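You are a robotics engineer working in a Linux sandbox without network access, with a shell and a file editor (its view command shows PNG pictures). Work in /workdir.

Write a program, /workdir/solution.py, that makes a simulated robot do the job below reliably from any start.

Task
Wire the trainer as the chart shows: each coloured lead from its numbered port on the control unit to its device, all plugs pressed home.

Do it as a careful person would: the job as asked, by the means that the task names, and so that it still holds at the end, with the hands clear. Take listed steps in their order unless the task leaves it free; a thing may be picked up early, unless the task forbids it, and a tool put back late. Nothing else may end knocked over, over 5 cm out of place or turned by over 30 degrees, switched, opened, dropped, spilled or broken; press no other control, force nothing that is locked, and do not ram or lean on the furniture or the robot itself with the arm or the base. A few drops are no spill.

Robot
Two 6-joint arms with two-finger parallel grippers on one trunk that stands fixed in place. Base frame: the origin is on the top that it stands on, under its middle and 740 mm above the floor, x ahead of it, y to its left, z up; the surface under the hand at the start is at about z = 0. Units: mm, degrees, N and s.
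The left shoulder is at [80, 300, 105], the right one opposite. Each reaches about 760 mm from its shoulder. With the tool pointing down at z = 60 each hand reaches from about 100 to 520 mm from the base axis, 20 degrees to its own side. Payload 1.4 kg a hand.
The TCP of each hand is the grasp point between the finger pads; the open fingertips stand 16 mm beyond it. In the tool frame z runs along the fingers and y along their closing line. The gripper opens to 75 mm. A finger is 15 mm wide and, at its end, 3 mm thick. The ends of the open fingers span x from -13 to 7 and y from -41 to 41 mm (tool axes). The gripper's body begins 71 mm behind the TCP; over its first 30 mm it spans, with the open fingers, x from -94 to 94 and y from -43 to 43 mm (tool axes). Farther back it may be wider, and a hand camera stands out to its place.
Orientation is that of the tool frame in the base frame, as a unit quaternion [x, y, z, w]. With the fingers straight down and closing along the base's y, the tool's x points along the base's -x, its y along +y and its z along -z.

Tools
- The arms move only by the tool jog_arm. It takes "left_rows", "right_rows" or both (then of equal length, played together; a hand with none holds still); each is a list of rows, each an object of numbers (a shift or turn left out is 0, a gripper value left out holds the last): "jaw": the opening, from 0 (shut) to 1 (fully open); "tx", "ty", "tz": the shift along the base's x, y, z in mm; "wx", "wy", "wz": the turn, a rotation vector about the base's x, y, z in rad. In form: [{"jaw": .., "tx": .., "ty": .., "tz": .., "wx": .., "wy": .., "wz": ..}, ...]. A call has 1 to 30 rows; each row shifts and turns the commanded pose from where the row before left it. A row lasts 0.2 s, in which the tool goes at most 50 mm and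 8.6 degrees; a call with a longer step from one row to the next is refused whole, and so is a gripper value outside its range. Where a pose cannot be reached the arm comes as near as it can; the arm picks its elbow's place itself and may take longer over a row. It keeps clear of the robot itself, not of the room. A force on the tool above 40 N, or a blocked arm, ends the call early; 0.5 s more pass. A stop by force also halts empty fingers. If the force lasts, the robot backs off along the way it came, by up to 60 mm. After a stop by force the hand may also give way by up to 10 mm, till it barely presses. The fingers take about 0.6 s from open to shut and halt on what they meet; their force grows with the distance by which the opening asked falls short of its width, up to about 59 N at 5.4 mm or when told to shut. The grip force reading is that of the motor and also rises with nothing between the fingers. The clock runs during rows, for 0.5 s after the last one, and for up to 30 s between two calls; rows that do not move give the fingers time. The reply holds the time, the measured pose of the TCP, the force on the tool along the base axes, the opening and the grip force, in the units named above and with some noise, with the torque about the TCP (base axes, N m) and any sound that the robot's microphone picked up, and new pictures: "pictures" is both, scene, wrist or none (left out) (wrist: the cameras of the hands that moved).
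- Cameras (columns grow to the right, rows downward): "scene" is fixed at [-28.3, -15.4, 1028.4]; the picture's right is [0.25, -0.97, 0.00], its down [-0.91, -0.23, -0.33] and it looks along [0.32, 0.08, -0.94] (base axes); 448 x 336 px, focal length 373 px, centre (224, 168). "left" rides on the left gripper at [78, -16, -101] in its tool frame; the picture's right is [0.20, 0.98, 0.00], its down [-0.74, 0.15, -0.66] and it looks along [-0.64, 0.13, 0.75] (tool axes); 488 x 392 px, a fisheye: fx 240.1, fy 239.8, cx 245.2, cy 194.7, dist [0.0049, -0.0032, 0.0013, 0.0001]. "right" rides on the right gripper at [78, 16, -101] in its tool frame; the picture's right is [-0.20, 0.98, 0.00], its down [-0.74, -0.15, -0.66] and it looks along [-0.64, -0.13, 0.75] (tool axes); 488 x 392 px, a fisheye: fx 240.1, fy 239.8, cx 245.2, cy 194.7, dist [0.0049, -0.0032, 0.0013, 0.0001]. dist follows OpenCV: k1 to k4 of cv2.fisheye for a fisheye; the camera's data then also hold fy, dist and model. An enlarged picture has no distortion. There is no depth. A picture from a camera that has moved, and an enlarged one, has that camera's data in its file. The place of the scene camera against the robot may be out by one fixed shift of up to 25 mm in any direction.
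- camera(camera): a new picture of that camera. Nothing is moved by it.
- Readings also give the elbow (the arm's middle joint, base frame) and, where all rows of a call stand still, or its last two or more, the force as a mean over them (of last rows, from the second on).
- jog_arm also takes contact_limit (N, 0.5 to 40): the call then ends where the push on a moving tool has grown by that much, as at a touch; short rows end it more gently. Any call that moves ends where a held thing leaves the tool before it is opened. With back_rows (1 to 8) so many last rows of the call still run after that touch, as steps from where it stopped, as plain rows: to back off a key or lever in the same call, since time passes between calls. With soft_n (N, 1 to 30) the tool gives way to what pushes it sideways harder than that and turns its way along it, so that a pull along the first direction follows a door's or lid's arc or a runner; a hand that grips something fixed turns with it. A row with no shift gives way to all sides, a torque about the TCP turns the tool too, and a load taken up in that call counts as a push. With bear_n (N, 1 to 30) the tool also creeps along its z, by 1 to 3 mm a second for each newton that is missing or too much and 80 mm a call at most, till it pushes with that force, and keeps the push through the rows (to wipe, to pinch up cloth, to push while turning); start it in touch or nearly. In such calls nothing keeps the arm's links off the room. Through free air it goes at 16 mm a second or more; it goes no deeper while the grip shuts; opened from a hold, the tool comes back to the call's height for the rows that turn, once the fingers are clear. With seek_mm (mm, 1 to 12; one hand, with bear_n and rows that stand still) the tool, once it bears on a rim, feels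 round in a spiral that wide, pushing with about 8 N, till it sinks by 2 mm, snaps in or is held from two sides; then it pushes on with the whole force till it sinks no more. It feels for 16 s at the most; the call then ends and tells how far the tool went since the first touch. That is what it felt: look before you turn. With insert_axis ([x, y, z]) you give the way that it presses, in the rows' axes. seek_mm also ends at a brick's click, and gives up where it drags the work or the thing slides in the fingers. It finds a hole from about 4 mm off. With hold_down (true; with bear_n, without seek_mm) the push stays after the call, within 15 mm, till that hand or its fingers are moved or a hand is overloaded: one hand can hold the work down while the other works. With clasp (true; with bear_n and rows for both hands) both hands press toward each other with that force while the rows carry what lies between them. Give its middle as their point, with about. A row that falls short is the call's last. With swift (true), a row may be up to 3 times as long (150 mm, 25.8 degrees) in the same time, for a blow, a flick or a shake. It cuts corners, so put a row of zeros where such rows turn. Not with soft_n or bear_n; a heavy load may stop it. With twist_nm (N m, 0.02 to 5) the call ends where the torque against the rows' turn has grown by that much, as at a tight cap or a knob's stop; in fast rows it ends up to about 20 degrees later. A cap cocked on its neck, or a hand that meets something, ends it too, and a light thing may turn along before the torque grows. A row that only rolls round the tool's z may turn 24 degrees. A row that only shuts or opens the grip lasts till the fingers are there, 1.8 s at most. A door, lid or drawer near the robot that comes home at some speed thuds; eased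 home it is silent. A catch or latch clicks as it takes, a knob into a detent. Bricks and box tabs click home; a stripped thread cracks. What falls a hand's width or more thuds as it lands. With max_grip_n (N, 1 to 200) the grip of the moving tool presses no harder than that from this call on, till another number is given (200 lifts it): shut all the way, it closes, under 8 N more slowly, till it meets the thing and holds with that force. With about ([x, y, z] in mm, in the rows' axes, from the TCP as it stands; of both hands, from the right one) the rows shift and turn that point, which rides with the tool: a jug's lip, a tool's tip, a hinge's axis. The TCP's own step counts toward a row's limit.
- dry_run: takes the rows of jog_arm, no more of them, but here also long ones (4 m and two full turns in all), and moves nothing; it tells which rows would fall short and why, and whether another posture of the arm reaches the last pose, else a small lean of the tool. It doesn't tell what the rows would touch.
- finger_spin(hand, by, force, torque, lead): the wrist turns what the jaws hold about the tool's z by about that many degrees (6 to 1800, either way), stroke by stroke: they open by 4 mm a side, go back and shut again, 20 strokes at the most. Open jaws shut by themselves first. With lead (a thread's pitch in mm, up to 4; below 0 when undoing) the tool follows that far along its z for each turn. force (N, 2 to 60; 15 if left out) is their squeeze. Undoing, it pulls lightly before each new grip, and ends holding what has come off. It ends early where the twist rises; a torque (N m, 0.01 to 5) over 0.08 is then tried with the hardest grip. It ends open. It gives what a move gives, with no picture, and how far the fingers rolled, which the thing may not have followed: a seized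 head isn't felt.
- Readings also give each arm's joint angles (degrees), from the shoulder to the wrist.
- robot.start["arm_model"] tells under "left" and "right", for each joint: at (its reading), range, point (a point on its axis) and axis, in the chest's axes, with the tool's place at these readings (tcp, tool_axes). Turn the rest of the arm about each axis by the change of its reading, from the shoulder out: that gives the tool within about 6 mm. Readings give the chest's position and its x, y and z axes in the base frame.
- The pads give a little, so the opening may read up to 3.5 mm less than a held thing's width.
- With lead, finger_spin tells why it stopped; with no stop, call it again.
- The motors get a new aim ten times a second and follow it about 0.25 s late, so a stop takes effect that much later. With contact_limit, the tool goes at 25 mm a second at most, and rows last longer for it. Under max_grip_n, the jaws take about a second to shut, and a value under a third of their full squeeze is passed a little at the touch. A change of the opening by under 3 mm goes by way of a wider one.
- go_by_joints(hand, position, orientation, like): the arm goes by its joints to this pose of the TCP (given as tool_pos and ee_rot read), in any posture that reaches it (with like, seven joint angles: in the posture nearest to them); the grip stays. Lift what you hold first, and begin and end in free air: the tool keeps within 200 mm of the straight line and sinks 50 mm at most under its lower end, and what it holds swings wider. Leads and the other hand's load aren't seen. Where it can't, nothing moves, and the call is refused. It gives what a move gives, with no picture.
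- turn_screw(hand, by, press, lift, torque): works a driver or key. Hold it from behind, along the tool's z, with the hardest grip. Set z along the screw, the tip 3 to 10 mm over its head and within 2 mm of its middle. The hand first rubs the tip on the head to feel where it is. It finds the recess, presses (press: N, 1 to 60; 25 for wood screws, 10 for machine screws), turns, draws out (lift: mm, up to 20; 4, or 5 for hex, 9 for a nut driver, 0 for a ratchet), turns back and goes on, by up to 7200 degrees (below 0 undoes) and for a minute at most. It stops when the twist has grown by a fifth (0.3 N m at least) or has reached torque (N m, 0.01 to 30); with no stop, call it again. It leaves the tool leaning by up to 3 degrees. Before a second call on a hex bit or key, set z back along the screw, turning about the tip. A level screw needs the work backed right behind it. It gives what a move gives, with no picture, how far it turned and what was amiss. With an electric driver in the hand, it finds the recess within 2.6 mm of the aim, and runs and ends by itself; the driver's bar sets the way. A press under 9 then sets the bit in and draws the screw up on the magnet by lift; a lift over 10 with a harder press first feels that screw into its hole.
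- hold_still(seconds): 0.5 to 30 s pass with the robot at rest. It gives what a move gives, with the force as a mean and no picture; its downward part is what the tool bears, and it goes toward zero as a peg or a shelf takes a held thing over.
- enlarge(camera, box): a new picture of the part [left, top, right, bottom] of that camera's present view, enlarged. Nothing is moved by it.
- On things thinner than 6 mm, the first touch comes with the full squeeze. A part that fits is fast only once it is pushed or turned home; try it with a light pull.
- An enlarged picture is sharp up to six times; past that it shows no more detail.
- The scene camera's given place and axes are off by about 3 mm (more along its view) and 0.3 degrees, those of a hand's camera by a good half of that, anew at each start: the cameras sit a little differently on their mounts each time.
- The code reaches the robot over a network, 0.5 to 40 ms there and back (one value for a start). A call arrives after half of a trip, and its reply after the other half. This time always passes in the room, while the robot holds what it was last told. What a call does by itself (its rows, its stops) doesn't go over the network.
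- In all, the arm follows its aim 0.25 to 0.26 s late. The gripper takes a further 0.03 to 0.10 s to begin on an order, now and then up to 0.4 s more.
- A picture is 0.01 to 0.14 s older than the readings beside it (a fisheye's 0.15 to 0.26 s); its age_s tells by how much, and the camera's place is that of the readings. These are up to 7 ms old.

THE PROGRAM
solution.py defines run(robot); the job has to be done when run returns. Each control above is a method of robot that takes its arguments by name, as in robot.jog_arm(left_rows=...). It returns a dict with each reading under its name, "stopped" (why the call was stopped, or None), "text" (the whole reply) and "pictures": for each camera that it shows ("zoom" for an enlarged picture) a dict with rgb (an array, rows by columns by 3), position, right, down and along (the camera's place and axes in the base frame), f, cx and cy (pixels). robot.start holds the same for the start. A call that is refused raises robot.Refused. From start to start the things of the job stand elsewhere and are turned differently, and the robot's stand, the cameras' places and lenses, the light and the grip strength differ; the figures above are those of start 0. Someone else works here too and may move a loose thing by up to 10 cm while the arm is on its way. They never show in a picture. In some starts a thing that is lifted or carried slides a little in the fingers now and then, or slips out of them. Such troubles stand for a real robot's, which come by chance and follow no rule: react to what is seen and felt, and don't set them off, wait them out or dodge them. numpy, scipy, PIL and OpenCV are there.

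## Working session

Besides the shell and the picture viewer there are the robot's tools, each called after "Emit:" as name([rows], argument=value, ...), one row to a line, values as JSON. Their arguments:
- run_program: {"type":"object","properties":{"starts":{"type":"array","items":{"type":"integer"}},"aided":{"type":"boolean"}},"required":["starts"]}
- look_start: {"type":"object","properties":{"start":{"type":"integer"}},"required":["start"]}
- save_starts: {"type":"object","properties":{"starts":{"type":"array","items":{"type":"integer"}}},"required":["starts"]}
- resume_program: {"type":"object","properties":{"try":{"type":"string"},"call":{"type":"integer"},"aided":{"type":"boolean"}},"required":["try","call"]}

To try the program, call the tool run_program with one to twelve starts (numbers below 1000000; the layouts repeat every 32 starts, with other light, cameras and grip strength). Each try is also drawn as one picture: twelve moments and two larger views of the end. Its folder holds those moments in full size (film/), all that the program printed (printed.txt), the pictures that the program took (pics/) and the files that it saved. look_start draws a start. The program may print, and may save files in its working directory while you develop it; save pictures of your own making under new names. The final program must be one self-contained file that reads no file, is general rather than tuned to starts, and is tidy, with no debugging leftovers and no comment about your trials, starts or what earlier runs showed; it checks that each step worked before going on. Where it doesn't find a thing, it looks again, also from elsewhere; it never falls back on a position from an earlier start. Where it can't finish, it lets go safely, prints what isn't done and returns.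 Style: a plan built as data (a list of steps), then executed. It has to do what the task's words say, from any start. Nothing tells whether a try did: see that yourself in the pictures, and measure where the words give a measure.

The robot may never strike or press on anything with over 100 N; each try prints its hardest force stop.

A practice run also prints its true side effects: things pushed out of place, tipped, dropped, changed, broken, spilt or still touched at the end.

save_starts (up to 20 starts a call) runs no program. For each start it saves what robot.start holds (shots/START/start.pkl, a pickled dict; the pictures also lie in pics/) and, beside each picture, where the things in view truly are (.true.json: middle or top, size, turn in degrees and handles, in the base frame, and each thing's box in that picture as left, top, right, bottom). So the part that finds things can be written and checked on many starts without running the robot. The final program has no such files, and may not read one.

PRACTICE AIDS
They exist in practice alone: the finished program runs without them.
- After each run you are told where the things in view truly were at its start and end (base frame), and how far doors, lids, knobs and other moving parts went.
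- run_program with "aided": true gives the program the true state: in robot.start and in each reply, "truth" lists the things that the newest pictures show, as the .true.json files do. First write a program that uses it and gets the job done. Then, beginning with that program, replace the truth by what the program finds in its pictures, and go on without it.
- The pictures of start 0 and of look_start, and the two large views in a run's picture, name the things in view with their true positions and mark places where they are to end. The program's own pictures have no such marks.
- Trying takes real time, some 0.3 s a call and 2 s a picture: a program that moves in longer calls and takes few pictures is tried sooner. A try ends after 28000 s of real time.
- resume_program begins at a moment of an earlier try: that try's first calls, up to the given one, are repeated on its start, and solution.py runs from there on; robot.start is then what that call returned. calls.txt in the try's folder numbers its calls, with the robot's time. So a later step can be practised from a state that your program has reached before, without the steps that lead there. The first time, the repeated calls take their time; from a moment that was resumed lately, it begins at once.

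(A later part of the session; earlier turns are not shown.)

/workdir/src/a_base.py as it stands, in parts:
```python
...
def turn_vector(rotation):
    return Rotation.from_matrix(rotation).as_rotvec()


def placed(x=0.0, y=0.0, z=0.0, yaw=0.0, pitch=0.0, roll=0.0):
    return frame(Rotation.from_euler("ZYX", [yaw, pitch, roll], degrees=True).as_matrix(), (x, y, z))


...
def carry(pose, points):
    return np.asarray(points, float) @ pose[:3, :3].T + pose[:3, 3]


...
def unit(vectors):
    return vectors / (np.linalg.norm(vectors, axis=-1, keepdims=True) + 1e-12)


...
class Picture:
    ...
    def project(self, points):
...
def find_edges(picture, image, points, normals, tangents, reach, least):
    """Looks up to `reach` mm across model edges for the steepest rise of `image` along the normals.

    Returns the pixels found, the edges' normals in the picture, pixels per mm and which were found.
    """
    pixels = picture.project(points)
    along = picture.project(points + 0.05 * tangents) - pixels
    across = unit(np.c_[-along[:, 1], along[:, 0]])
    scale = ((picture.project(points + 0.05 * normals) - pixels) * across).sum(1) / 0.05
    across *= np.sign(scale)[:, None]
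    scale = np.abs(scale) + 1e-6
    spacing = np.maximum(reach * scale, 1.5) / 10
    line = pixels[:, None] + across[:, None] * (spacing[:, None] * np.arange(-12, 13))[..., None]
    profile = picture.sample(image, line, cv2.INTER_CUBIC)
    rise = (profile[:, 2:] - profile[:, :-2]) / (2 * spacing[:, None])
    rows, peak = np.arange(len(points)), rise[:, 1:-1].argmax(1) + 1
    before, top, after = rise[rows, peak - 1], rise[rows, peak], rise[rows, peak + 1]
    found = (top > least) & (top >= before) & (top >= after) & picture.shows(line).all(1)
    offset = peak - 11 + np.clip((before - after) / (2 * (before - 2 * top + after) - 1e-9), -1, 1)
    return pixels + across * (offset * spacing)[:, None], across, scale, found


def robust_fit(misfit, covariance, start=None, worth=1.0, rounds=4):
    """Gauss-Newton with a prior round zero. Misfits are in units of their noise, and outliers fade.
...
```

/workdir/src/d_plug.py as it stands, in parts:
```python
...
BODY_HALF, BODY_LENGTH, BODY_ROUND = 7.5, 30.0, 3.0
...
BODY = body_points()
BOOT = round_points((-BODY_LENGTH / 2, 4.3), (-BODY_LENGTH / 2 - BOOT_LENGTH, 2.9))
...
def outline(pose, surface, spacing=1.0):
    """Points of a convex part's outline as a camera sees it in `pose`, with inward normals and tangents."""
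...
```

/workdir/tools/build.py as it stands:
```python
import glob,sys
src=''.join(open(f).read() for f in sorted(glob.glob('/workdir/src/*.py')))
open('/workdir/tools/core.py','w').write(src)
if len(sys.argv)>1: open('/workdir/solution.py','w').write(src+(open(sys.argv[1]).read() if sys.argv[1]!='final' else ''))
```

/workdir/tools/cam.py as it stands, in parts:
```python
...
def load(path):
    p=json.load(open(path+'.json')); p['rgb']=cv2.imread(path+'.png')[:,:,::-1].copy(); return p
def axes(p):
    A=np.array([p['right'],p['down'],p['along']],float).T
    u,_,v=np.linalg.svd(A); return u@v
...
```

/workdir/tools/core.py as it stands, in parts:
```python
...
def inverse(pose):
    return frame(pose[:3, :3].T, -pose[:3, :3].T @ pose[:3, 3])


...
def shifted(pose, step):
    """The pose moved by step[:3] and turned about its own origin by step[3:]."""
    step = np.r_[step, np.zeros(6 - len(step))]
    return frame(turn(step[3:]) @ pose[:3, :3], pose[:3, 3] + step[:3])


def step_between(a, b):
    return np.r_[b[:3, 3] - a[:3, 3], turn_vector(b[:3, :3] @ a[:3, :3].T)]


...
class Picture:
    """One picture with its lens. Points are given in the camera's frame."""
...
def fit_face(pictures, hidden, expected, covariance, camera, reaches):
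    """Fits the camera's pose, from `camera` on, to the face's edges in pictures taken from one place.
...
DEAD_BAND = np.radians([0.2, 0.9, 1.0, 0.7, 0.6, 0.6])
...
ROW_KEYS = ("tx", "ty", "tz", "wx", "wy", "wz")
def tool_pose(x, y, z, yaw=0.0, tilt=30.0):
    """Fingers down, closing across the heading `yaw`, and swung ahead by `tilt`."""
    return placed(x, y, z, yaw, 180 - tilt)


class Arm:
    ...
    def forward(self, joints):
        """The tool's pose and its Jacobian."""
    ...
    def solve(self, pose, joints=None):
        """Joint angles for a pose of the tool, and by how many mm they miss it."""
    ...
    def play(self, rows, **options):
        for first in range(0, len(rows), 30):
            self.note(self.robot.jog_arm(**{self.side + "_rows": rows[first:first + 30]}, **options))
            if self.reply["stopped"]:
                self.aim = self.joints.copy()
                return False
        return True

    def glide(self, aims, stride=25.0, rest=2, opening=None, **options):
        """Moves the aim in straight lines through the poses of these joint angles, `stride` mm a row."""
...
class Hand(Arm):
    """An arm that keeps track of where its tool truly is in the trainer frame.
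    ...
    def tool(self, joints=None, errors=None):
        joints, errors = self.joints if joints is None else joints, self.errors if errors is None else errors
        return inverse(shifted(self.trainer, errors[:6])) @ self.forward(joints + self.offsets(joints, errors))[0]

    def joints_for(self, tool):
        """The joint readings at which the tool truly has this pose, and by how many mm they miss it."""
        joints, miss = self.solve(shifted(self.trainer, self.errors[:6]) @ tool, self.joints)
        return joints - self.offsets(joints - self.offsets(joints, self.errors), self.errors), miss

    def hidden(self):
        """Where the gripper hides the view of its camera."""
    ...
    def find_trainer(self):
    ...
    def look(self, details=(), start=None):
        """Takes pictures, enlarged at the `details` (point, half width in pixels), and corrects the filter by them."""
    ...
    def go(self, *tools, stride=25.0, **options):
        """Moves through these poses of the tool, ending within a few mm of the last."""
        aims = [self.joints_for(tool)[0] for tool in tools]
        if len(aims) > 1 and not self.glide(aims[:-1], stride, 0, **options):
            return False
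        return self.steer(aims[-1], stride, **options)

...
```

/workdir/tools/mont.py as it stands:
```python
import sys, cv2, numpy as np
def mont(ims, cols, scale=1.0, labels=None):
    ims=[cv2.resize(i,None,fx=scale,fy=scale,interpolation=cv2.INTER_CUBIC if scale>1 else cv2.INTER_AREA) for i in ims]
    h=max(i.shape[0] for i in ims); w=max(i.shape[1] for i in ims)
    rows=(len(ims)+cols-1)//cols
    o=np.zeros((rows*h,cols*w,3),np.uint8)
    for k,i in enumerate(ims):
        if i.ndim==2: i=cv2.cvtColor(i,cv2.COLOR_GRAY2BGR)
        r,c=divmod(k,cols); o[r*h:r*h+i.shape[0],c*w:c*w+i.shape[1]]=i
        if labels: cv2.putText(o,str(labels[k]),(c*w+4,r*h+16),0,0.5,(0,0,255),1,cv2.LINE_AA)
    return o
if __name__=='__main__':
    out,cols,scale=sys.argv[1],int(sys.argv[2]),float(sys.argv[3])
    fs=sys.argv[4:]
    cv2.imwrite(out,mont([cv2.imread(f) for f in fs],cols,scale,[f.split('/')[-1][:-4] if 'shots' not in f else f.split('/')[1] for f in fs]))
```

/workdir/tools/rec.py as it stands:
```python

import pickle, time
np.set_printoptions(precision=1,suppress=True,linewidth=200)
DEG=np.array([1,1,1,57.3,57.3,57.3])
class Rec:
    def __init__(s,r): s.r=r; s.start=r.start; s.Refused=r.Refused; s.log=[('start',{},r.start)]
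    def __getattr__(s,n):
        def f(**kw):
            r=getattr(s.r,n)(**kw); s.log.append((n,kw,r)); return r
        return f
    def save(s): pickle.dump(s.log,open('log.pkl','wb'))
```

Emit:
run_program(starts=[0], aided=true)

```text
start 0: the program ran to its end; ended at 55 s after 51 calls; force stops 0; side effects: none; picture: runs/013_start0/film.png
truly, at the start (base frame, mm): red patch lead middle [268.0, 76.0, 5.0]; red plug middle [379.0, 145.0, 8.0], turned -76.0 degrees; red plug middle [385.0, 65.0, 8.0], turned -76.0 degrees; yellow patch lead middle [293.0, -268.0, 3.0]; yellow plug middle [386.0, -184.0, 8.0], turned -67.0 degrees; yellow plug middle [417.0, -258.0, 8.0], turned -66.0 degrees; blue patch lead middle [253.0, 217.0, 3.0]; blue plug middle [365.0, 271.0, 8.0], turned -83.0 degrees; blue plug middle [376.0, 192.0, 8.0], turned -83.0 degrees; green patch lead middle [265.0, -31.0, 4.0]; green plug middle [384.0, -62.0, 8.0], turned -123.0 degrees; green plug middle [343.0, -131.0, 8.0], turned -126.0 degrees; yellow block middle [405.0, -465.0, 13.0], turned -69.0 degrees; red block middle [305.0, -475.0, 13.0], turned -99.0 degrees; upper arm link middle [392.0, -627.0, 162.0], turned to 0.0 degrees (shut 0.0, open 90.0); arm turret middle [392.0, -627.0, 61.0], turned to -0.0 degrees (shut -30.0, open 90.0)
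truly, at the end (base frame, mm): red patch lead middle [284.0, 72.0, 4.0]; red plug middle [411.0, 103.0, 8.0], turned -89.0 degrees; red plug middle [389.0, 65.0, 8.0], turned -71.0 degrees; yellow patch lead middle [293.0, -268.0, 3.0]; yellow plug middle [386.0, -184.0, 8.0], turned -67.0 degrees; yellow plug middle [417.0, -258.0, 8.0], turned -66.0 degrees; blue patch lead middle [253.0, 217.0, 3.0]; blue plug middle [365.0, 271.0, 8.0], turned -83.0 degrees; blue plug middle [376.0, 192.0, 8.0], turned -83.0 degrees; green patch lead middle [268.0, -27.0, 4.0]; green plug middle [384.0, -62.0, 8.0], turned -124.0 degrees; green plug middle [343.0, -131.0, 8.0], turned -126.0 degrees; yellow block middle [405.0, -465.0, 13.0], turned -69.0 degrees; red block middle [305.0, -475.0, 13.0], turned -99.0 degrees; wiring chart middle [635.0, 16.0, 188.0], turned -91.0 degrees; upper arm link middle [392.0, -627.0, 162.0], turned to 0.0 degrees (shut 0.0, open 90.0)
truly, parts that move: upper arm link turns from 0 (shut) to 90 (open) degrees: 0 at the start, 0 to 0 on the way, 0 at the end; arm turret turns from -30 (shut) to 90 (open) degrees: -0 at the start, -0 to -0 on the way, -0 at the end
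plug 1.07 [-66.  100.    7.5] 9.999999999999998
plug 1.0 [-67.   99.    7.5] 9.999999999999998
down [-74.5  98.   19.9] [-73.3  99.3  20.1] 34.0 (242, np.float64(0.8768115942028986)) [([379.0, 145.0, 8.0], -76.0, 90), ([385.0, 65.0, 8.0], -76.0, 90)]
shut [-73.5  99.   19.9] [-73.4  98.9  19.9] 14.1 (248, np.float64(0.8239202657807309)) [([378.0, 144.0, 8.0], -81.0, 90), ([385.0, 65.0, 8.0], -76.0, 90)]
[[-0.9 -0.  -0.5  0.7]
 [ 0.   1.  -0.   0. ]
 [ 0.5  0.  -0.9 13.9]
 [ 0.   0.   0.   1. ]]
up [-75.7  99.2  68.7] [-74.7 100.5  67.2] 14.1 (370, np.float64(0.9296482412060302)) [([376.0, 146.0, 55.0], -81.0, 89), ([385.0, 65.0, 8.0], -76.0, 90)]
pre [-57.9  67.6  47.2] [-58.7  68.4  47.6] 14.1 (305, np.float64(0.8739255014326648)) [([392.0, 112.0, 36.0], -91.0, 89), ([385.0, 65.0, 8.0], -76.0, 90)]
near [-35.3  69.1  46.5] [-35.4  67.2  46.1] 14.1 (280, np.float64(0.8668730650154799)) [([415.0, 111.0, 34.0], -91.0, 89), ([388.0, 65.0, 8.0], -72.0, 90)]
[[  1.    0.    0.  -29.1]
 [ -0.    1.   -0.   67.2]
 [ -0.    0.    1.   33.7]]
time_s: 52.0
left_tool_pos: [415.2, 101.1, 62.5]
left_ee_rot: [0.024, 0.977, -0.013, 0.212]
left_wrist_force: [-8.2, -2.1, 2.0]
left_mean force: [-8.41, 2.25, 4.22]
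left_moment: [0.09, -0.5, 0.12]
left_grip_width: 14.1
left_gripper_force: 58.5
left_joint angles: [30.8, 18.9, 0.0, 97.3, 41.5, 100.3, 25.9]
left_elbow: [151.0, 245.9, 355.0]
right_tool_pos: [397.8, -294.9, 122.6]
right_ee_rot: [0.003, 1.0, 0.005, -0.01]
right_wrist_force: [0.4, -0.3, -0.3]
right_mean force: [0.01, -0.06, 0.03]
right_moment: [-0.01, -0.01, 0.02]
right_grip_width: 75.1
right_gripper_force: 0.0
right_joint angles: [0.5, 25.8, 0.0, 73.6, 81.7, 89.4, 0.9]
right_elbow: [194.9, -299.0, 343.0]
left joints allow a turn about the tool's z of: [150.0, -90.0]
the left tool went since the first touch: [-3.6, -6.9, 7.6]
chest position: [-0.1, -0.0, 105.2]
chest axes: [[1.0, 0.0, 0.0001], [0.0, 1.0, 0.0], [-0.0001, 0.0, 1.0]]
[[  1.    0.    0.2 -25.3]
 [ -0.    1.   -0.   66.7]
 [ -0.2   0.    1.   41.5]]
in [-29.8  66.8  54.7] [-33.1  63.3  55.6] 14.1 (269, np.float64(0.8201219512195121)) [([415.0, 107.0, 43.0], -92.0, 80), ([389.0, 65.0, 8.0], -71.0, 90)]
open [-33.7  58.6  56.8] [-33.6  58.5  56.7] 29.6 (293, np.float64(0.8161559888579387)) [([411.0, 103.0, 8.0], -89.0, 90), ([389.0, 65.0, 8.0], -71.0, 90)]
```

```bash
cd /workdir; cat > tools/ld.py <<'E'
import sys,pickle,glob,json,time
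sys.path.insert(0,'/workdir/tools')
from core import *
from mont import mont
np.set_printoptions(precision=2,suppress=True,linewidth=200)
DEG=np.array([1,1,1,57.3,57.3,57.3])
def pic(d):
    p=Picture.__new__(Picture); p.__dict__.update(d); return p
def bgr(p): return np.clip(p.rgb[...,::-1],0,255).astype(np.uint8)
def flip(im): return im[::-1,::-1].copy()
E
python3 - <<'E'
import sys; sys.path.insert(0,'tools')
from ld import *
D,_,_=pickle.load(open('runs/013_start0/g.pkl','rb'))
cv2.imwrite('view/g.png',mont([flip(bgr(pic(d[1]))) for d in D]+[flip(bgr(pic(D[k][2]))) for k in (0,1,5,6)],4,0.85,[d[0] for d in D]+['']*4))
E
```

```text
(no output)
```

View /workdir/view/g.png

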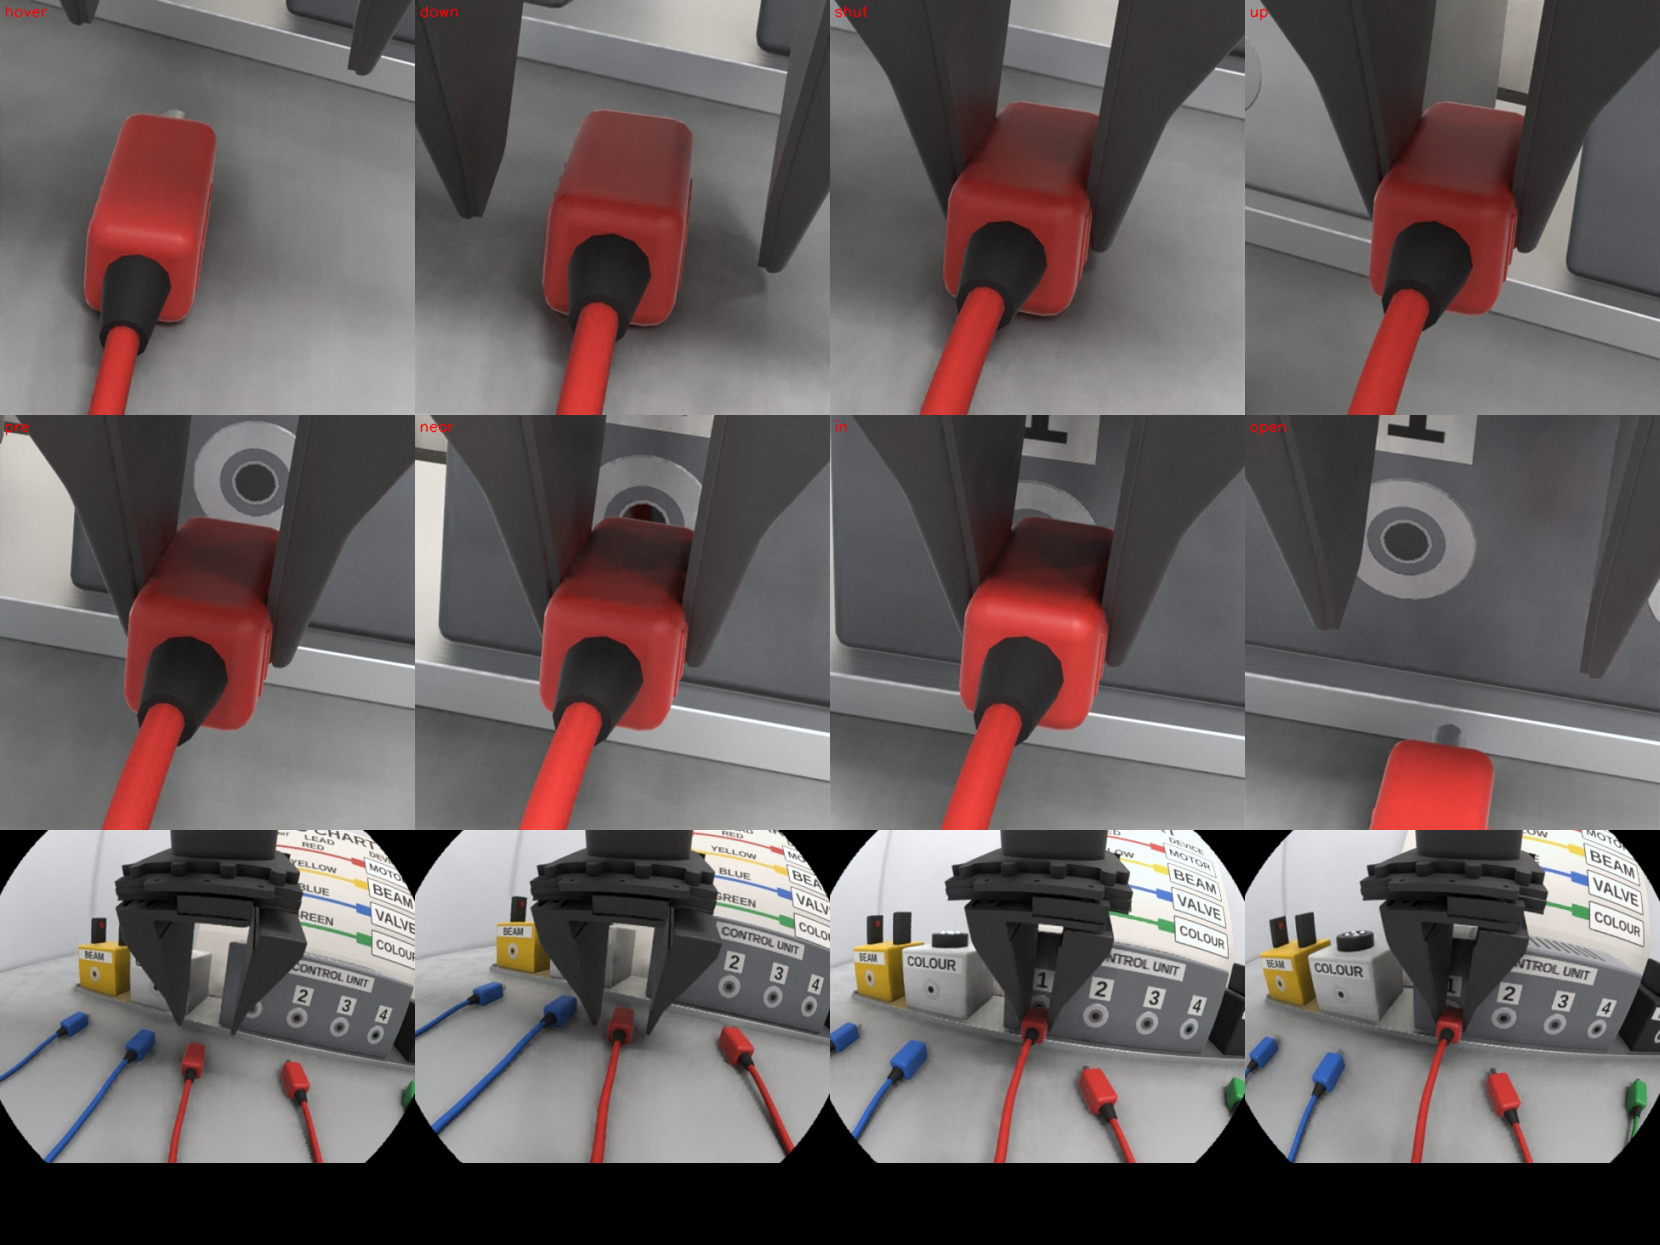

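```bash
cd /workdir
cat tools/rec.py > tools/x.py; cat >> tools/x.py <<'E'
def run(robot):
    D=[]
    a=Hand(robot,'left'); a.glide([a.solve(tool_pose(270,150,220,0,20))[0]],rest=4,opening=20)
    a.find_trainer()
    T=tool_pose(-45,46,60); a.go(T); a.look(); a.go(T); a.look()
    q0=a.joints.copy(); rng=np.random.default_rng(0)
    loose=np.diag(np.r_[[10.0]*3,np.radians([3]*3)]**2)
    def meas(tag):
        a.doubt[6:12,6:12]+=np.eye(6)*np.radians(.4)**2
        a.look(); cam=a.tool()@a.mount
        f=fit_face(a.pictures,a.hidden(),cam,loose,cam,(1.2,.7,.6))
        D.append((tag,a.aim.copy(),a.joints.copy(),f[0],f[1],f[3],a.force,np.array(a.reply['left_moment'])))
    for k in range(40):
        a.glide([q0+DEAD_BAND*rng.uniform(-2.5,2.5,6)*[2,1,1,1,1,1]],rest=2); meas(0)
    for j in (0,4):
        for s in [1]*8+[-1]*14+[1]*10:
            q=a.aim.copy(); q[j]+=s*DEAD_BAND[j]*(.8 if j==0 else .5); a.glide([q],rest=1); meas(1+j)
    pickle.dump((D,a.errors,a.trainer,a.mount),open('b.pkl','wb'))
E
python3 tools/build.py tools/x.py
```

```text
(no output)
```

Emit:
run_program(starts=[0])

```text
start 0: the program ran to its end; ended at 222 s after 429 calls; force stops 0; side effects: none; picture: runs/014_start0/film.png
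truly, at the start (base frame, mm): red patch lead middle [268.0, 76.0, 5.0]; red plug middle [379.0, 145.0, 8.0], turned -76.0 degrees; red plug middle [385.0, 65.0, 8.0], turned -76.0 degrees; yellow patch lead middle [293.0, -268.0, 3.0]; yellow plug middle [386.0, -184.0, 8.0], turned -67.0 degrees; yellow plug middle [417.0, -258.0, 8.0], turned -66.0 degrees; blue patch lead middle [253.0, 217.0, 3.0]; blue plug middle [365.0, 271.0, 8.0], turned -83.0 degrees; blue plug middle [376.0, 192.0, 8.0], turned -83.0 degrees; green patch lead middle [265.0, -31.0, 4.0]; green plug middle [384.0, -62.0, 8.0], turned -123.0 degrees; green plug middle [343.0, -131.0, 8.0], turned -126.0 degrees; yellow block middle [405.0, -465.0, 13.0], turned -69.0 degrees; red block middle [305.0, -475.0, 13.0], turned -99.0 degrees; upper arm link middle [392.0, -627.0, 162.0], turned to 0.0 degrees (shut 0.0, open 90.0); arm turret middle [392.0, -627.0, 61.0], turned to -0.0 degrees (shut -30.0, open 90.0)
truly, at the end (base frame, mm): red patch lead middle [268.0, 76.0, 5.0]; red plug middle [379.0, 145.0, 8.0], turned -76.0 degrees; red plug middle [385.0, 65.0, 8.0], turned -76.0 degrees; yellow patch lead middle [293.0, -268.0, 3.0]; yellow plug middle [386.0, -184.0, 8.0], turned -67.0 degrees; yellow plug middle [417.0, -258.0, 8.0], turned -66.0 degrees; blue patch lead middle [253.0, 217.0, 3.0]; blue plug middle [365.0, 271.0, 8.0], turned -83.0 degrees; blue plug middle [376.0, 192.0, 8.0], turned -83.0 degrees; green patch lead middle [265.0, -31.0, 4.0]; green plug middle [384.0, -62.0, 8.0], turned -123.0 degrees; green plug middle [343.0, -131.0, 8.0], turned -126.0 degrees; yellow block middle [405.0, -465.0, 13.0], turned -69.0 degrees; red block middle [305.0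, -475.0, 13.0], turned -99.0 degrees; wiring chart middle [635.0, 16.0, 188.0], turned -91.0 degrees; upper arm link middle [392.0, -627.0, 162.0], turned to 0.0 degrees (shut 0.0, open 90.0)
truly, parts that move: upper arm link turns from 0 (shut) to 90 (open) degrees: 0 at the start, 0 to 0 on the way, 0 at the end; arm turret turns from -30 (shut) to 90 (open) degrees: -0 at the start, -0 to -0 on the way, -0 at the end
```

```bash
cd /workdir; cat > tools/t_b.py <<'E'
from ld import *
D,er,tr,mount=pickle.load(open('/workdir/runs/014_start0/b.pkl','rb'))
class R: start=pickle.load(open('/workdir/shots/0/start.pkl','rb'))
a=Hand(R,'left'); a.errors=er; a.trainer=tr
tag=np.array([d[0] for d in D]);A=np.degrees([d[1] for d in D]);Q=np.degrees([d[2] for d in D])
T=np.degrees([a.solve(shifted(tr,er[:6])@d[3]@inverse(mount),d[2])[0] for d in D])
off=T-Q; off-=off[tag==0].mean(0)
print('std off',off[tag==0].std(0))
tip=np.array([(d[3]@inverse(mount))[:3,3]-a.tool(d[2])[:3,3] for d in D]); print('tip std',tip[tag==0].std(0))
print('fit sd',np.sqrt(np.diag(D[3][4]))*DEG)
dq=np.r_[np.zeros((1,6)),np.diff(Q,axis=0)]
for j in range(6):
    m=(tag==0); m[0]=False
    X=np.c_[np.ones(m.sum()),np.tanh(dq[m,j]/.15),(A-Q)[m,j],Q[m,j]-Q[m,j].mean()]
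    k=np.linalg.lstsq(X,off[m,j],rcond=None)[0]; print(j,k,(X@k-off[m,j]).std().round(3))
for j in (0,4):
    m=tag==j+1; print(j); b=A[m,j][0]
    print(A[m,j]-b);print(Q[m,j]-b);print(Q[m,j]+off[m,j]-b);print(off[m,j])
print(np.c_[dq[1:20,0],(A-Q)[1:20,0],off[1:20,0]].T)
E
cd tools; python3 t_b.py
```

```text
std off [0.16 0.07 0.09 0.11 0.1  0.07]
tip std [0.52 0.92 0.53]
fit sd [0.11 0.09 0.21 0.02 0.08 0.03]
0 [ 0.01 -0.07 -0.29 -0.07] 0.047
1 [-0.   -0.1   0.02  0.02] 0.046
2 [ 0.06 -0.1   0.11  0.01] 0.083
3 [-0.01 -0.08  0.03  0.  ] 0.096
4 [ 0.01 -0.11  0.04  0.02] 0.059
5 [ 0.01 -0.05 -0.01  0.02] 0.054
0
[ 0.    0.16  0.32  0.48  0.64  0.8   0.96  1.12  0.96  0.8   0.64  0.48  0.32  0.16  0.   -0.16 -0.32 -0.48 -0.64 -0.8  -0.96 -1.12 -0.96 -0.8  -0.64 -0.48 -0.32 -0.16  0.    0.16  0.32  0.48]
[ 0.29  0.3   0.42  0.5   0.59  0.54  0.67  0.78  0.77  0.74  0.61  0.56  0.53  0.47  0.44  0.23  0.21 -0.13 -0.29 -0.33 -0.65 -0.79 -0.79 -0.67 -0.66 -0.6  -0.52 -0.49 -0.39 -0.03  0.03  0.13]
[ 0.42  0.42  0.4   0.41  0.43  0.43  0.48  0.59  0.61  0.64  0.65  0.63  0.62  0.59  0.6   0.47  0.35  0.08 -0.08 -0.14 -0.46 -0.57 -0.59 -0.59 -0.58 -0.58 -0.58 -0.57 -0.55 -0.24 -0.14 -0.04]
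[ 0.13  0.12 -0.01 -0.09 -0.16 -0.11 -0.19 -0.19 -0.16 -0.1   0.04  0.06  0.08  0.12  0.16  0.24  0.15  0.21  0.2   0.19  0.18  0.23  0.2   0.08  0.08  0.02 -0.06 -0.08 -0.15 -0.21 -0.17 -0.18]
4
[ 0.   0.3  0.6  0.9  1.2  1.5  1.8  2.1  1.8  1.5  1.2  0.9  0.6  0.3  0.  -0.3 -0.6 -0.9 -1.2 -1.5 -1.8 -2.1 -1.8 -1.5 -1.2 -0.9 -0.6 -0.3  0.   0.3  0.6  0.9]
[ 0.11  0.13  0.23  0.24  0.76  0.75  1.02  1.66  1.74  1.54  1.55  1.58  1.28  0.69  0.71 -0.06 -0.14 -0.28 -0.75 -0.96 -0.96 -1.42 -1.43 -1.42 -1.27 -1.22 -1.25 -0.82 -0.75 -0.16 -0.2   0.3 ]
[ 0.13  0.08  0.1   0.09  0.7   0.71  0.94  1.58  1.58  1.57  1.59  1.56  1.29  0.64  0.68  0.01  0.02 -0.26 -0.7  -1.01 -1.03 -1.3  -1.32 -1.38 -1.33 -1.34 -1.32 -0.86 -0.88 -0.31 -0.33  0.17]
[ 0.01 -0.06 -0.13 -0.15 -0.05 -0.04 -0.07 -0.08 -0.15  0.03  0.04 -0.02  0.01 -0.05 -0.03  0.07  0.15  0.02  0.05 -0.05 -0.07  0.12  0.11  0.04 -0.06 -0.12 -0.06 -0.05 -0.13 -0.14 -0.13 -0.13]
[[ 0.02  0.18 -0.4   0.27  0.06 -0.23  0.1  -0.69  0.21 -0.04 -0.21  0.37  0.68 -0.4   0.34 -0.86  0.55 -1.03  0.93]
 [-0.03  0.29 -0.43 -0.06  0.02 -0.15 -0.03 -0.37 -0.07  0.11 -0.09  0.02  0.35 -0.32  0.37 -0.32  0.43 -0.07  0.44]
 [-0.09 -0.19  0.21 -0.02 -0.13  0.15  0.03  0.17 -0.04 -0.02  0.19 -0.16 -0.16  0.17 -0.12  0.15 -0.14  0.19 -0.21]]
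```

```bash
cd /workdir
python3 - <<'E'
s=open('src/a_base.py').read()
s=s.replace('''    """Looks up to `reach` mm across model edges for the steepest rise of `image` along the normals.
''','''    """Looks up to `reach` mm across model edges for the steepest rise of a grey image along the normals,
    or for the steepest change of a coloured one.
''').replace('''    rise = (profile[:, 2:]''','''    if profile.ndim == 3:
        profile = (profile * unit(profile[:, -4:].mean(1) - profile[:, :4].mean(1))[:, None]).sum(2)
    rise = (profile[:, 2:]''')
open('src/a_base.py','w').write(s)
E
cat >> src/d_plug.py <<'E'


def plug_edges(pose, held):
    """The outlines of a plug's body and boot that a camera sees when the plug has this pose before it."""
    body, boot = outline(pose, BODY, 0.7), outline(pose, BOOT, 0.7)
    eye = inverse(pose)[:3, 3]
    rays = body[0][:, None] + unit(eye - body[0])[:, None] * np.arange(1, 40)[:, None]
    behind = (rays[..., 0] < -BODY_LENGTH / 2) & (rays[..., 0] > -45)
    clear = ~(behind & (np.linalg.norm(rays[..., 1:], axis=2) < 4.6)).any(1)
    if held:
        clear &= (body[0][:, 0] < -11.5) | (abs(body[0][:, 1]) < 4.6)
    rays = boot[0][:, None] + unit(eye - boot[0])[:, None] * np.arange(1, 40)[:, None]
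    bare = ~(abs(rays) < (BODY_LENGTH / 2, BODY_HALF, BODY_HALF)).all(2).any(1) & (boot[0][:, 0] > -25)
    return [np.vstack([a[clear], b[bare]]) for a, b in zip(body, boot)]


def fit_plug(picture, expected, spread, held, start=None, reaches=(2.5, 1.8, 1.2, 0.8, 0.5, 0.4)):
    """Fits a plug's pose before the camera to its outlines. `spread` is the doubt in the plug's own axes.

    Returns the pose and the share of its outlines that agree with it.
    """
    image = cv2.GaussianBlur(picture.rgb - 0.6 * picture.rgb.mean(2, keepdims=True), (0, 0), 1.0)
    covariance = np.diag(np.r_[spread[:3], np.radians(spread[3:])] ** 2)
    step = np.zeros(6) if start is None else start
    for reach in reaches:
        pose = expected @ shifted(np.eye(4), step)
        points, normals, tangents = plug_edges(pose, held)
        pixels, across, scale, found = find_edges(picture, image, carry(pose, points), normals @ pose[:3, :3].T,
                                                  tangents @ pose[:3, :3].T, reach, 0.8)
        across = across / np.hypot(0.4, (0.08 + 0.3 * (reach - 0.4)) * scale)[:, None]

        def misfit(trial):
            model = picture.project(carry(expected @ shifted(np.eye(4), trial), points[found]))
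            return ((model - pixels[found]) * across[found]).sum(1)
        step, rest, _ = robust_fit(misfit, covariance, step, 0.3, 3)
    return expected @ shifted(np.eye(4), step), (abs(rest) < 2).sum() / len(points)
E
python3 tools/build.py; cat > tools/t_p.py <<'E'
from ld import *
D,_,_=pickle.load(open('/workdir/runs/013_start0/g.pkl','rb'))
ims=[]
def draw(p,pose,held):
    im=cv2.resize(bgr(p),None,fx=2,fy=2,interpolation=cv2.INTER_CUBIC)
    for x in p.project(carry(pose,plug_edges(pose,held)[0])): cv2.circle(im,tuple((x*2*16-8).astype(int)),20,(255,255,0),-1,cv2.LINE_AA,4)
    c=(p.project(pose[:3,3])*2).astype(int)
    return flip(im)[200:900,200:800]
for n,z,w,tool,mount,op in D[:-1]:
    p=pic(z); held=op<20
    exp=inverse(mount)@placed(0.7,0,13.9,0,-150) if held else inverse(tool@mount)@placed(-67,99,7.5,12)
    t=time.time();pose,sh=fit_plug(p,exp,[4,2,4,2,8,2] if held else [3,3,3,3,3,5],held)
    W=tool@mount@pose; H=mount@pose
    print(n,round(sh,2),'world',W[:3,3],Rotation.from_matrix(W[:3,:3]).as_euler('ZYX',degrees=True),'hand',H[:3,3],turn_vector(placed(0,0,0,0,-150)[:3,:3].T@H[:3,:3])*57.3,round(time.time()-t,2))
    ims.append(draw(p,pose,held))
cv2.imwrite('/workdir/view/g.png',mont([ims[k] for k in (0,1,2,3,5,6)],3,1))
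E
cd tools; python3 t_p.py
```

```text
hover 0.94 world [-67.7   99.01   8.04] [14.51  0.73 -1.17] hand [15.41  6.   45.05] [-1.19 -0.02  4.93] 0.02
down 0.82 world [-68.63  98.66   8.26] [13.64  1.01 -1.71] hand [ 2.03 -1.44 12.48] [-1.68  1.07  3.73] 0.02
shut 0.95 world [-67.82  98.86   8.05] [ 9.17  1.11 -1.09] hand [ 1.12 -0.95 13.01] [-0.98  1.1  -0.77] 0.02
up 0.88 world [-68.74 100.65  55.12] [ 9.07  1.28 -0.79] hand [ 0.85 -0.91 13.43] [-0.87  1.02 -0.57] 0.02
pre 0.88 world [-52.87  67.48  35.57] [-1.03  1.23 -0.9 ] hand [ 0.89 -0.91 13.37] [-0.91  1.   -0.4 ] 0.02
near 0.91 world [-29.65  66.27  34.12] [-0.53  1.06 -0.52] hand [ 0.94 -0.91 13.23] [-0.59  0.88 -0.25] 0.02
in 0.88 world [-29.3   62.39  42.89] [-2.   10.16 -0.36] hand [ 0.93 -0.86 13.27] [-0.59  0.97  0.04] 0.02
```

View /workdir/view/g.png

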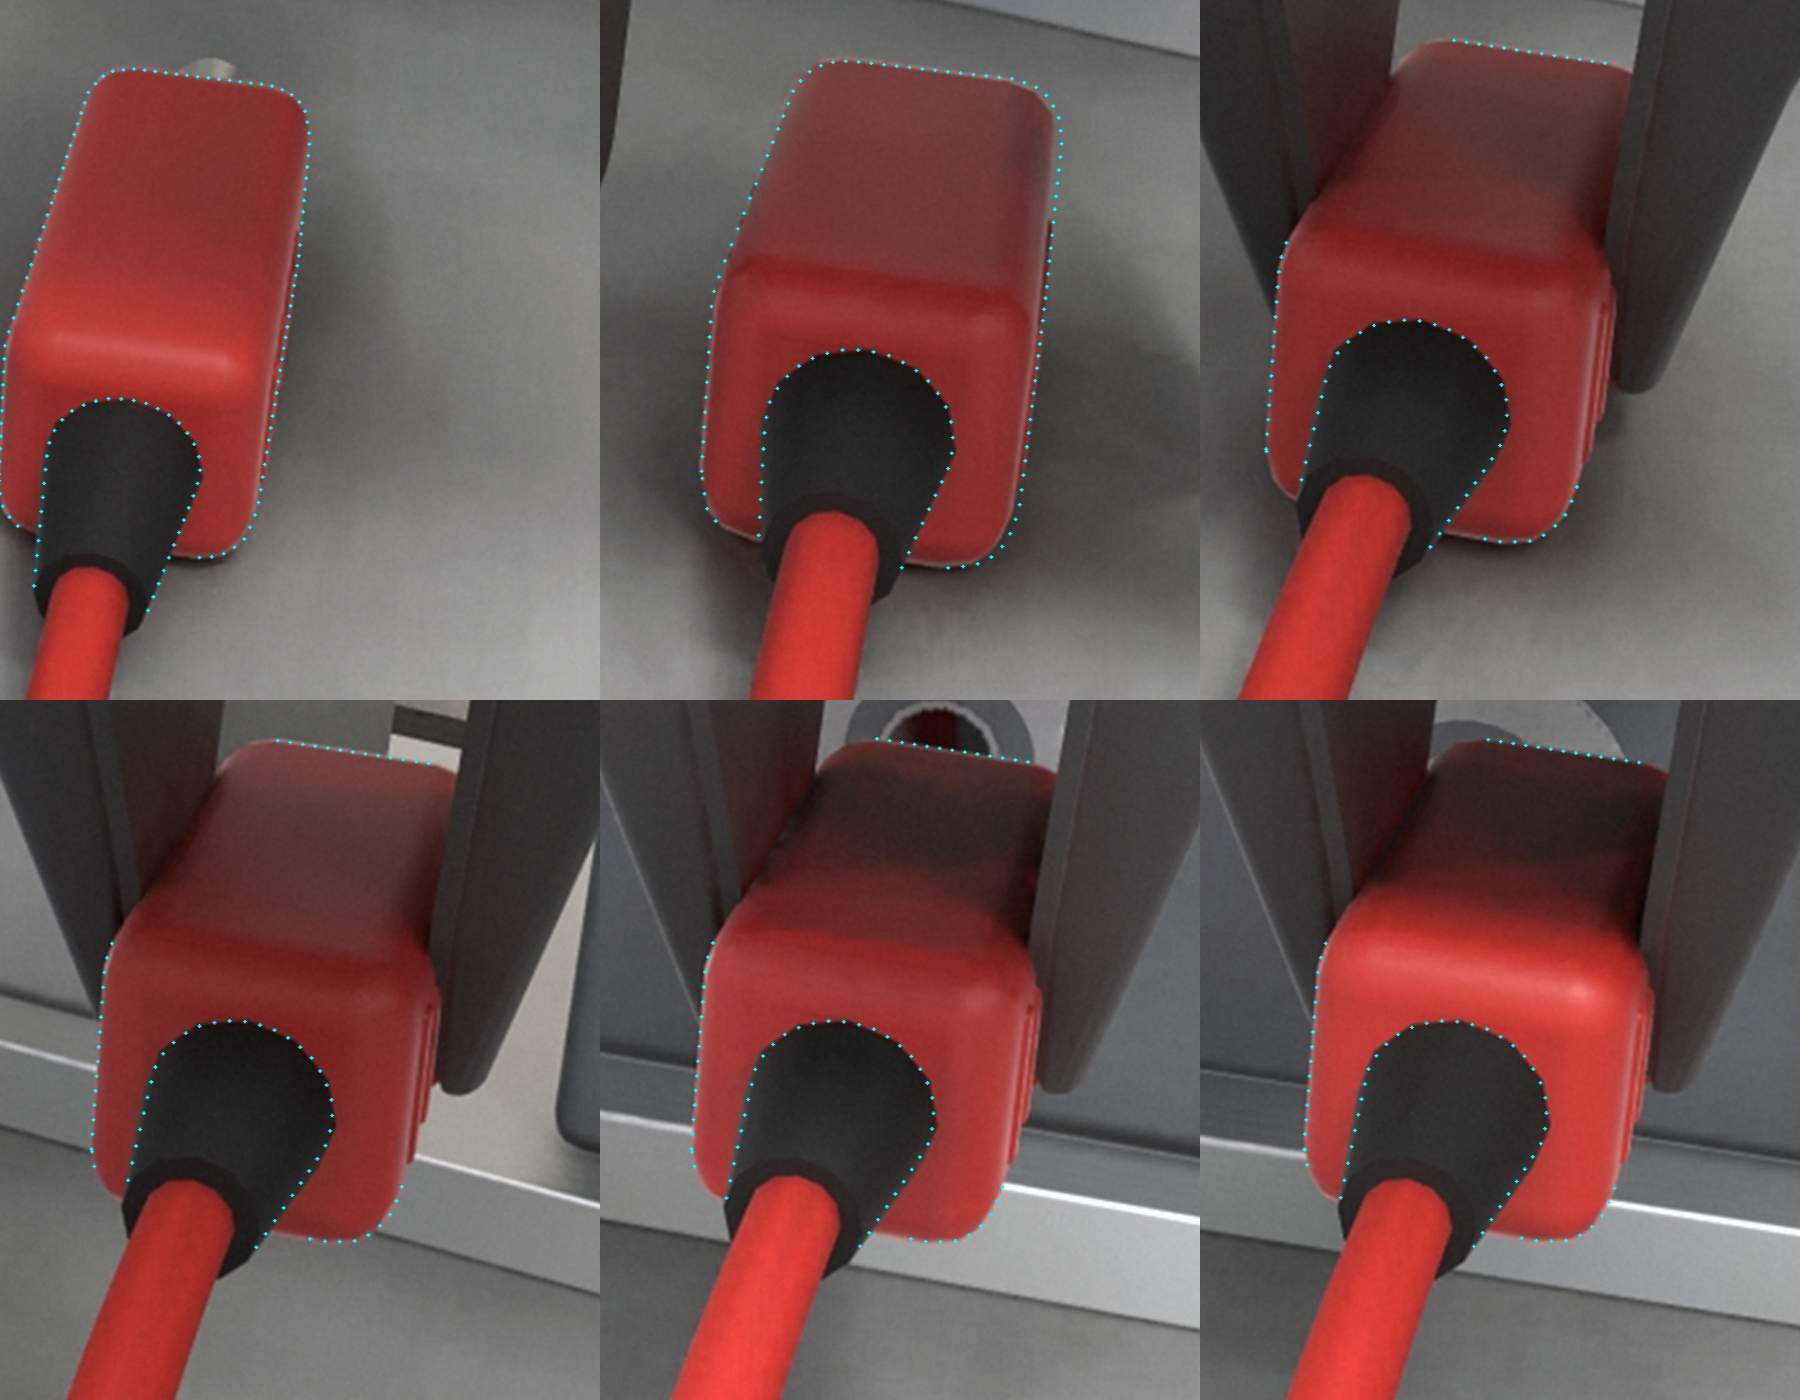

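```bash
cd /workdir; cat tools/rec.py > tools/x.py; cat >> tools/x.py <<'E'
np.set_printoptions(precision=2)
def run(robot):
    a=Hand(robot,'left'); a.glide([a.solve(tool_pose(270,150,220,0,20))[0]],rest=4,opening=20)
    a.find_trainer()
    T=tool_pose(-55,46,60); a.go(T); a.look(); a.go(T); a.look()
    q0=a.joints.copy(); tip=carry(placed(0.7,0,13.9,0,-150),[25,0,0])
    def meas():
        a.doubt[6:12,6:12]+=np.eye(6)*np.radians(.4)**2
        a.look(); return np.r_[carry(a.tool(),tip),np.degrees(a.joints-q0)]
    def rows(q,n):
        st=step_between(a.forward(a.aim)[0],a.forward(q)[0]); a.aim=q.copy()
        return [dict(zip(ROW_KEYS,(st/n).tolist())) for _ in range(n)]
    Z=[{'tx':0.0}]
    back=a.joints_for(shifted(T,[-15,0,0]))[0]-a.joints_for(T)[0]; print(np.degrees(back))
    sg=np.sign(back)
    tests={'all fast':(back+sg*DEAD_BAND*3,1),'all mid':(back+sg*DEAD_BAND*3,3),'all slow':(back+sg*DEAD_BAND*3,10),'cart':(back,3),
           'wrist fast':(np.radians([0,0,0,4,-3,0]),1),'wrist slow':(np.radians([0,0,0,4,-3,0]),8)}
    for name,(b,n) in tests.items():
        R=[]
        for k in range(11):
            a.play(rows(q0+b,2)+Z*2+rows(q0,n)); R.append(meas())
        R=np.array(R[1:]); print(name,'sd tip',R[:,:3].std(0),'sd q',R[:,3:].std(0),'mean q',R[:,3:].mean(0))
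E
python3 tools/build.py tools/x.py
```

```text
(no output)
```

Emit:
run_program(starts=[0])

```text
start 0: the program ran to its end; ended at 221 s after 277 calls; force stops 0; side effects: none; picture: runs/015_start0/film.png
truly, at the start (base frame, mm): red patch lead middle [268.0, 76.0, 5.0]; red plug middle [379.0, 145.0, 8.0], turned -76.0 degrees; red plug middle [385.0, 65.0, 8.0], turned -76.0 degrees; yellow patch lead middle [293.0, -268.0, 3.0]; yellow plug middle [386.0, -184.0, 8.0], turned -67.0 degrees; yellow plug middle [417.0, -258.0, 8.0], turned -66.0 degrees; blue patch lead middle [253.0, 217.0, 3.0]; blue plug middle [365.0, 271.0, 8.0], turned -83.0 degrees; blue plug middle [376.0, 192.0, 8.0], turned -83.0 degrees; green patch lead middle [265.0, -31.0, 4.0]; green plug middle [384.0, -62.0, 8.0], turned -123.0 degrees; green plug middle [343.0, -131.0, 8.0], turned -126.0 degrees; yellow block middle [405.0, -465.0, 13.0], turned -69.0 degrees; red block middle [305.0, -475.0, 13.0], turned -99.0 degrees; upper arm link middle [392.0, -627.0, 162.0], turned to 0.0 degrees (shut 0.0, open 90.0); arm turret middle [392.0, -627.0, 61.0], turned to -0.0 degrees (shut -30.0, open 90.0)
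truly, at the end (base frame, mm): red patch lead middle [268.0, 76.0, 5.0]; red plug middle [379.0, 145.0, 8.0], turned -76.0 degrees; red plug middle [385.0, 65.0, 8.0], turned -76.0 degrees; yellow patch lead middle [293.0, -268.0, 3.0]; yellow plug middle [386.0, -184.0, 8.0], turned -67.0 degrees; yellow plug middle [417.0, -258.0, 8.0], turned -66.0 degrees; blue patch lead middle [253.0, 217.0, 3.0]; blue plug middle [365.0, 271.0, 8.0], turned -83.0 degrees; blue plug middle [376.0, 192.0, 8.0], turned -83.0 degrees; green patch lead middle [265.0, -31.0, 4.0]; green plug middle [384.0, -62.0, 8.0], turned -123.0 degrees; green plug middle [343.0, -131.0, 8.0], turned -126.0 degrees; yellow block middle [405.0, -465.0, 13.0], turned -69.0 degrees; red block middle [305.0, -475.0, 13.0], turned -99.0 degrees; wiring chart middle [635.0, 16.0, 188.0], turned -91.0 degrees; upper arm link middle [392.0, -627.0, 162.0], turned to 0.0 degrees (shut 0.0, open 90.0)
truly, parts that move: upper arm link turns from 0 (shut) to 90 (open) degrees: 0 at the start, 0 to 0 on the way, 0 at the end; arm turret turns from -30 (shut) to 90 (open) degrees: -0 at the start, -0 to -0 on the way, -0 at the end
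[ 1.57 -2.4   2.75  0.09  0.66  1.5 ]
all fast sd tip [0.94 0.49 1.27] sd q [0.15 0.16 0.28 0.22 0.12 0.14] mean q [ 0.28 -0.96  1.16  0.29  0.69  0.53]
all mid sd tip [0.42 0.44 0.56] sd q [0.11 0.13 0.16 0.14 0.16 0.21] mean q [ 0.21 -1.03  1.33  0.48  0.69  0.46]
all slow sd tip [0.7  0.67 0.69] sd q [0.08 0.27 0.5  0.42 0.15 0.17] mean q [ 0.35 -0.54  0.3   1.35  0.94  0.75]
cart sd tip [0.68 0.64 0.53] sd q [0.09 0.08 0.15 0.11 0.03 0.07] mean q [ 0.38 -0.24 -0.27  1.25  0.95  0.92]
wrist fast sd tip [0.67 0.64 0.29] sd q [0.07 0.05 0.07 0.24 0.16 0.11] mean q [ 0.12  0.12 -0.91  1.55  0.05  0.49]
wrist slow sd tip [0.65 1.32 0.73] sd q [0.09 0.05 0.12 0.16 0.15 0.05] mean q [-0.1   0.1  -0.69  1.59 -0.17  0.33]
```

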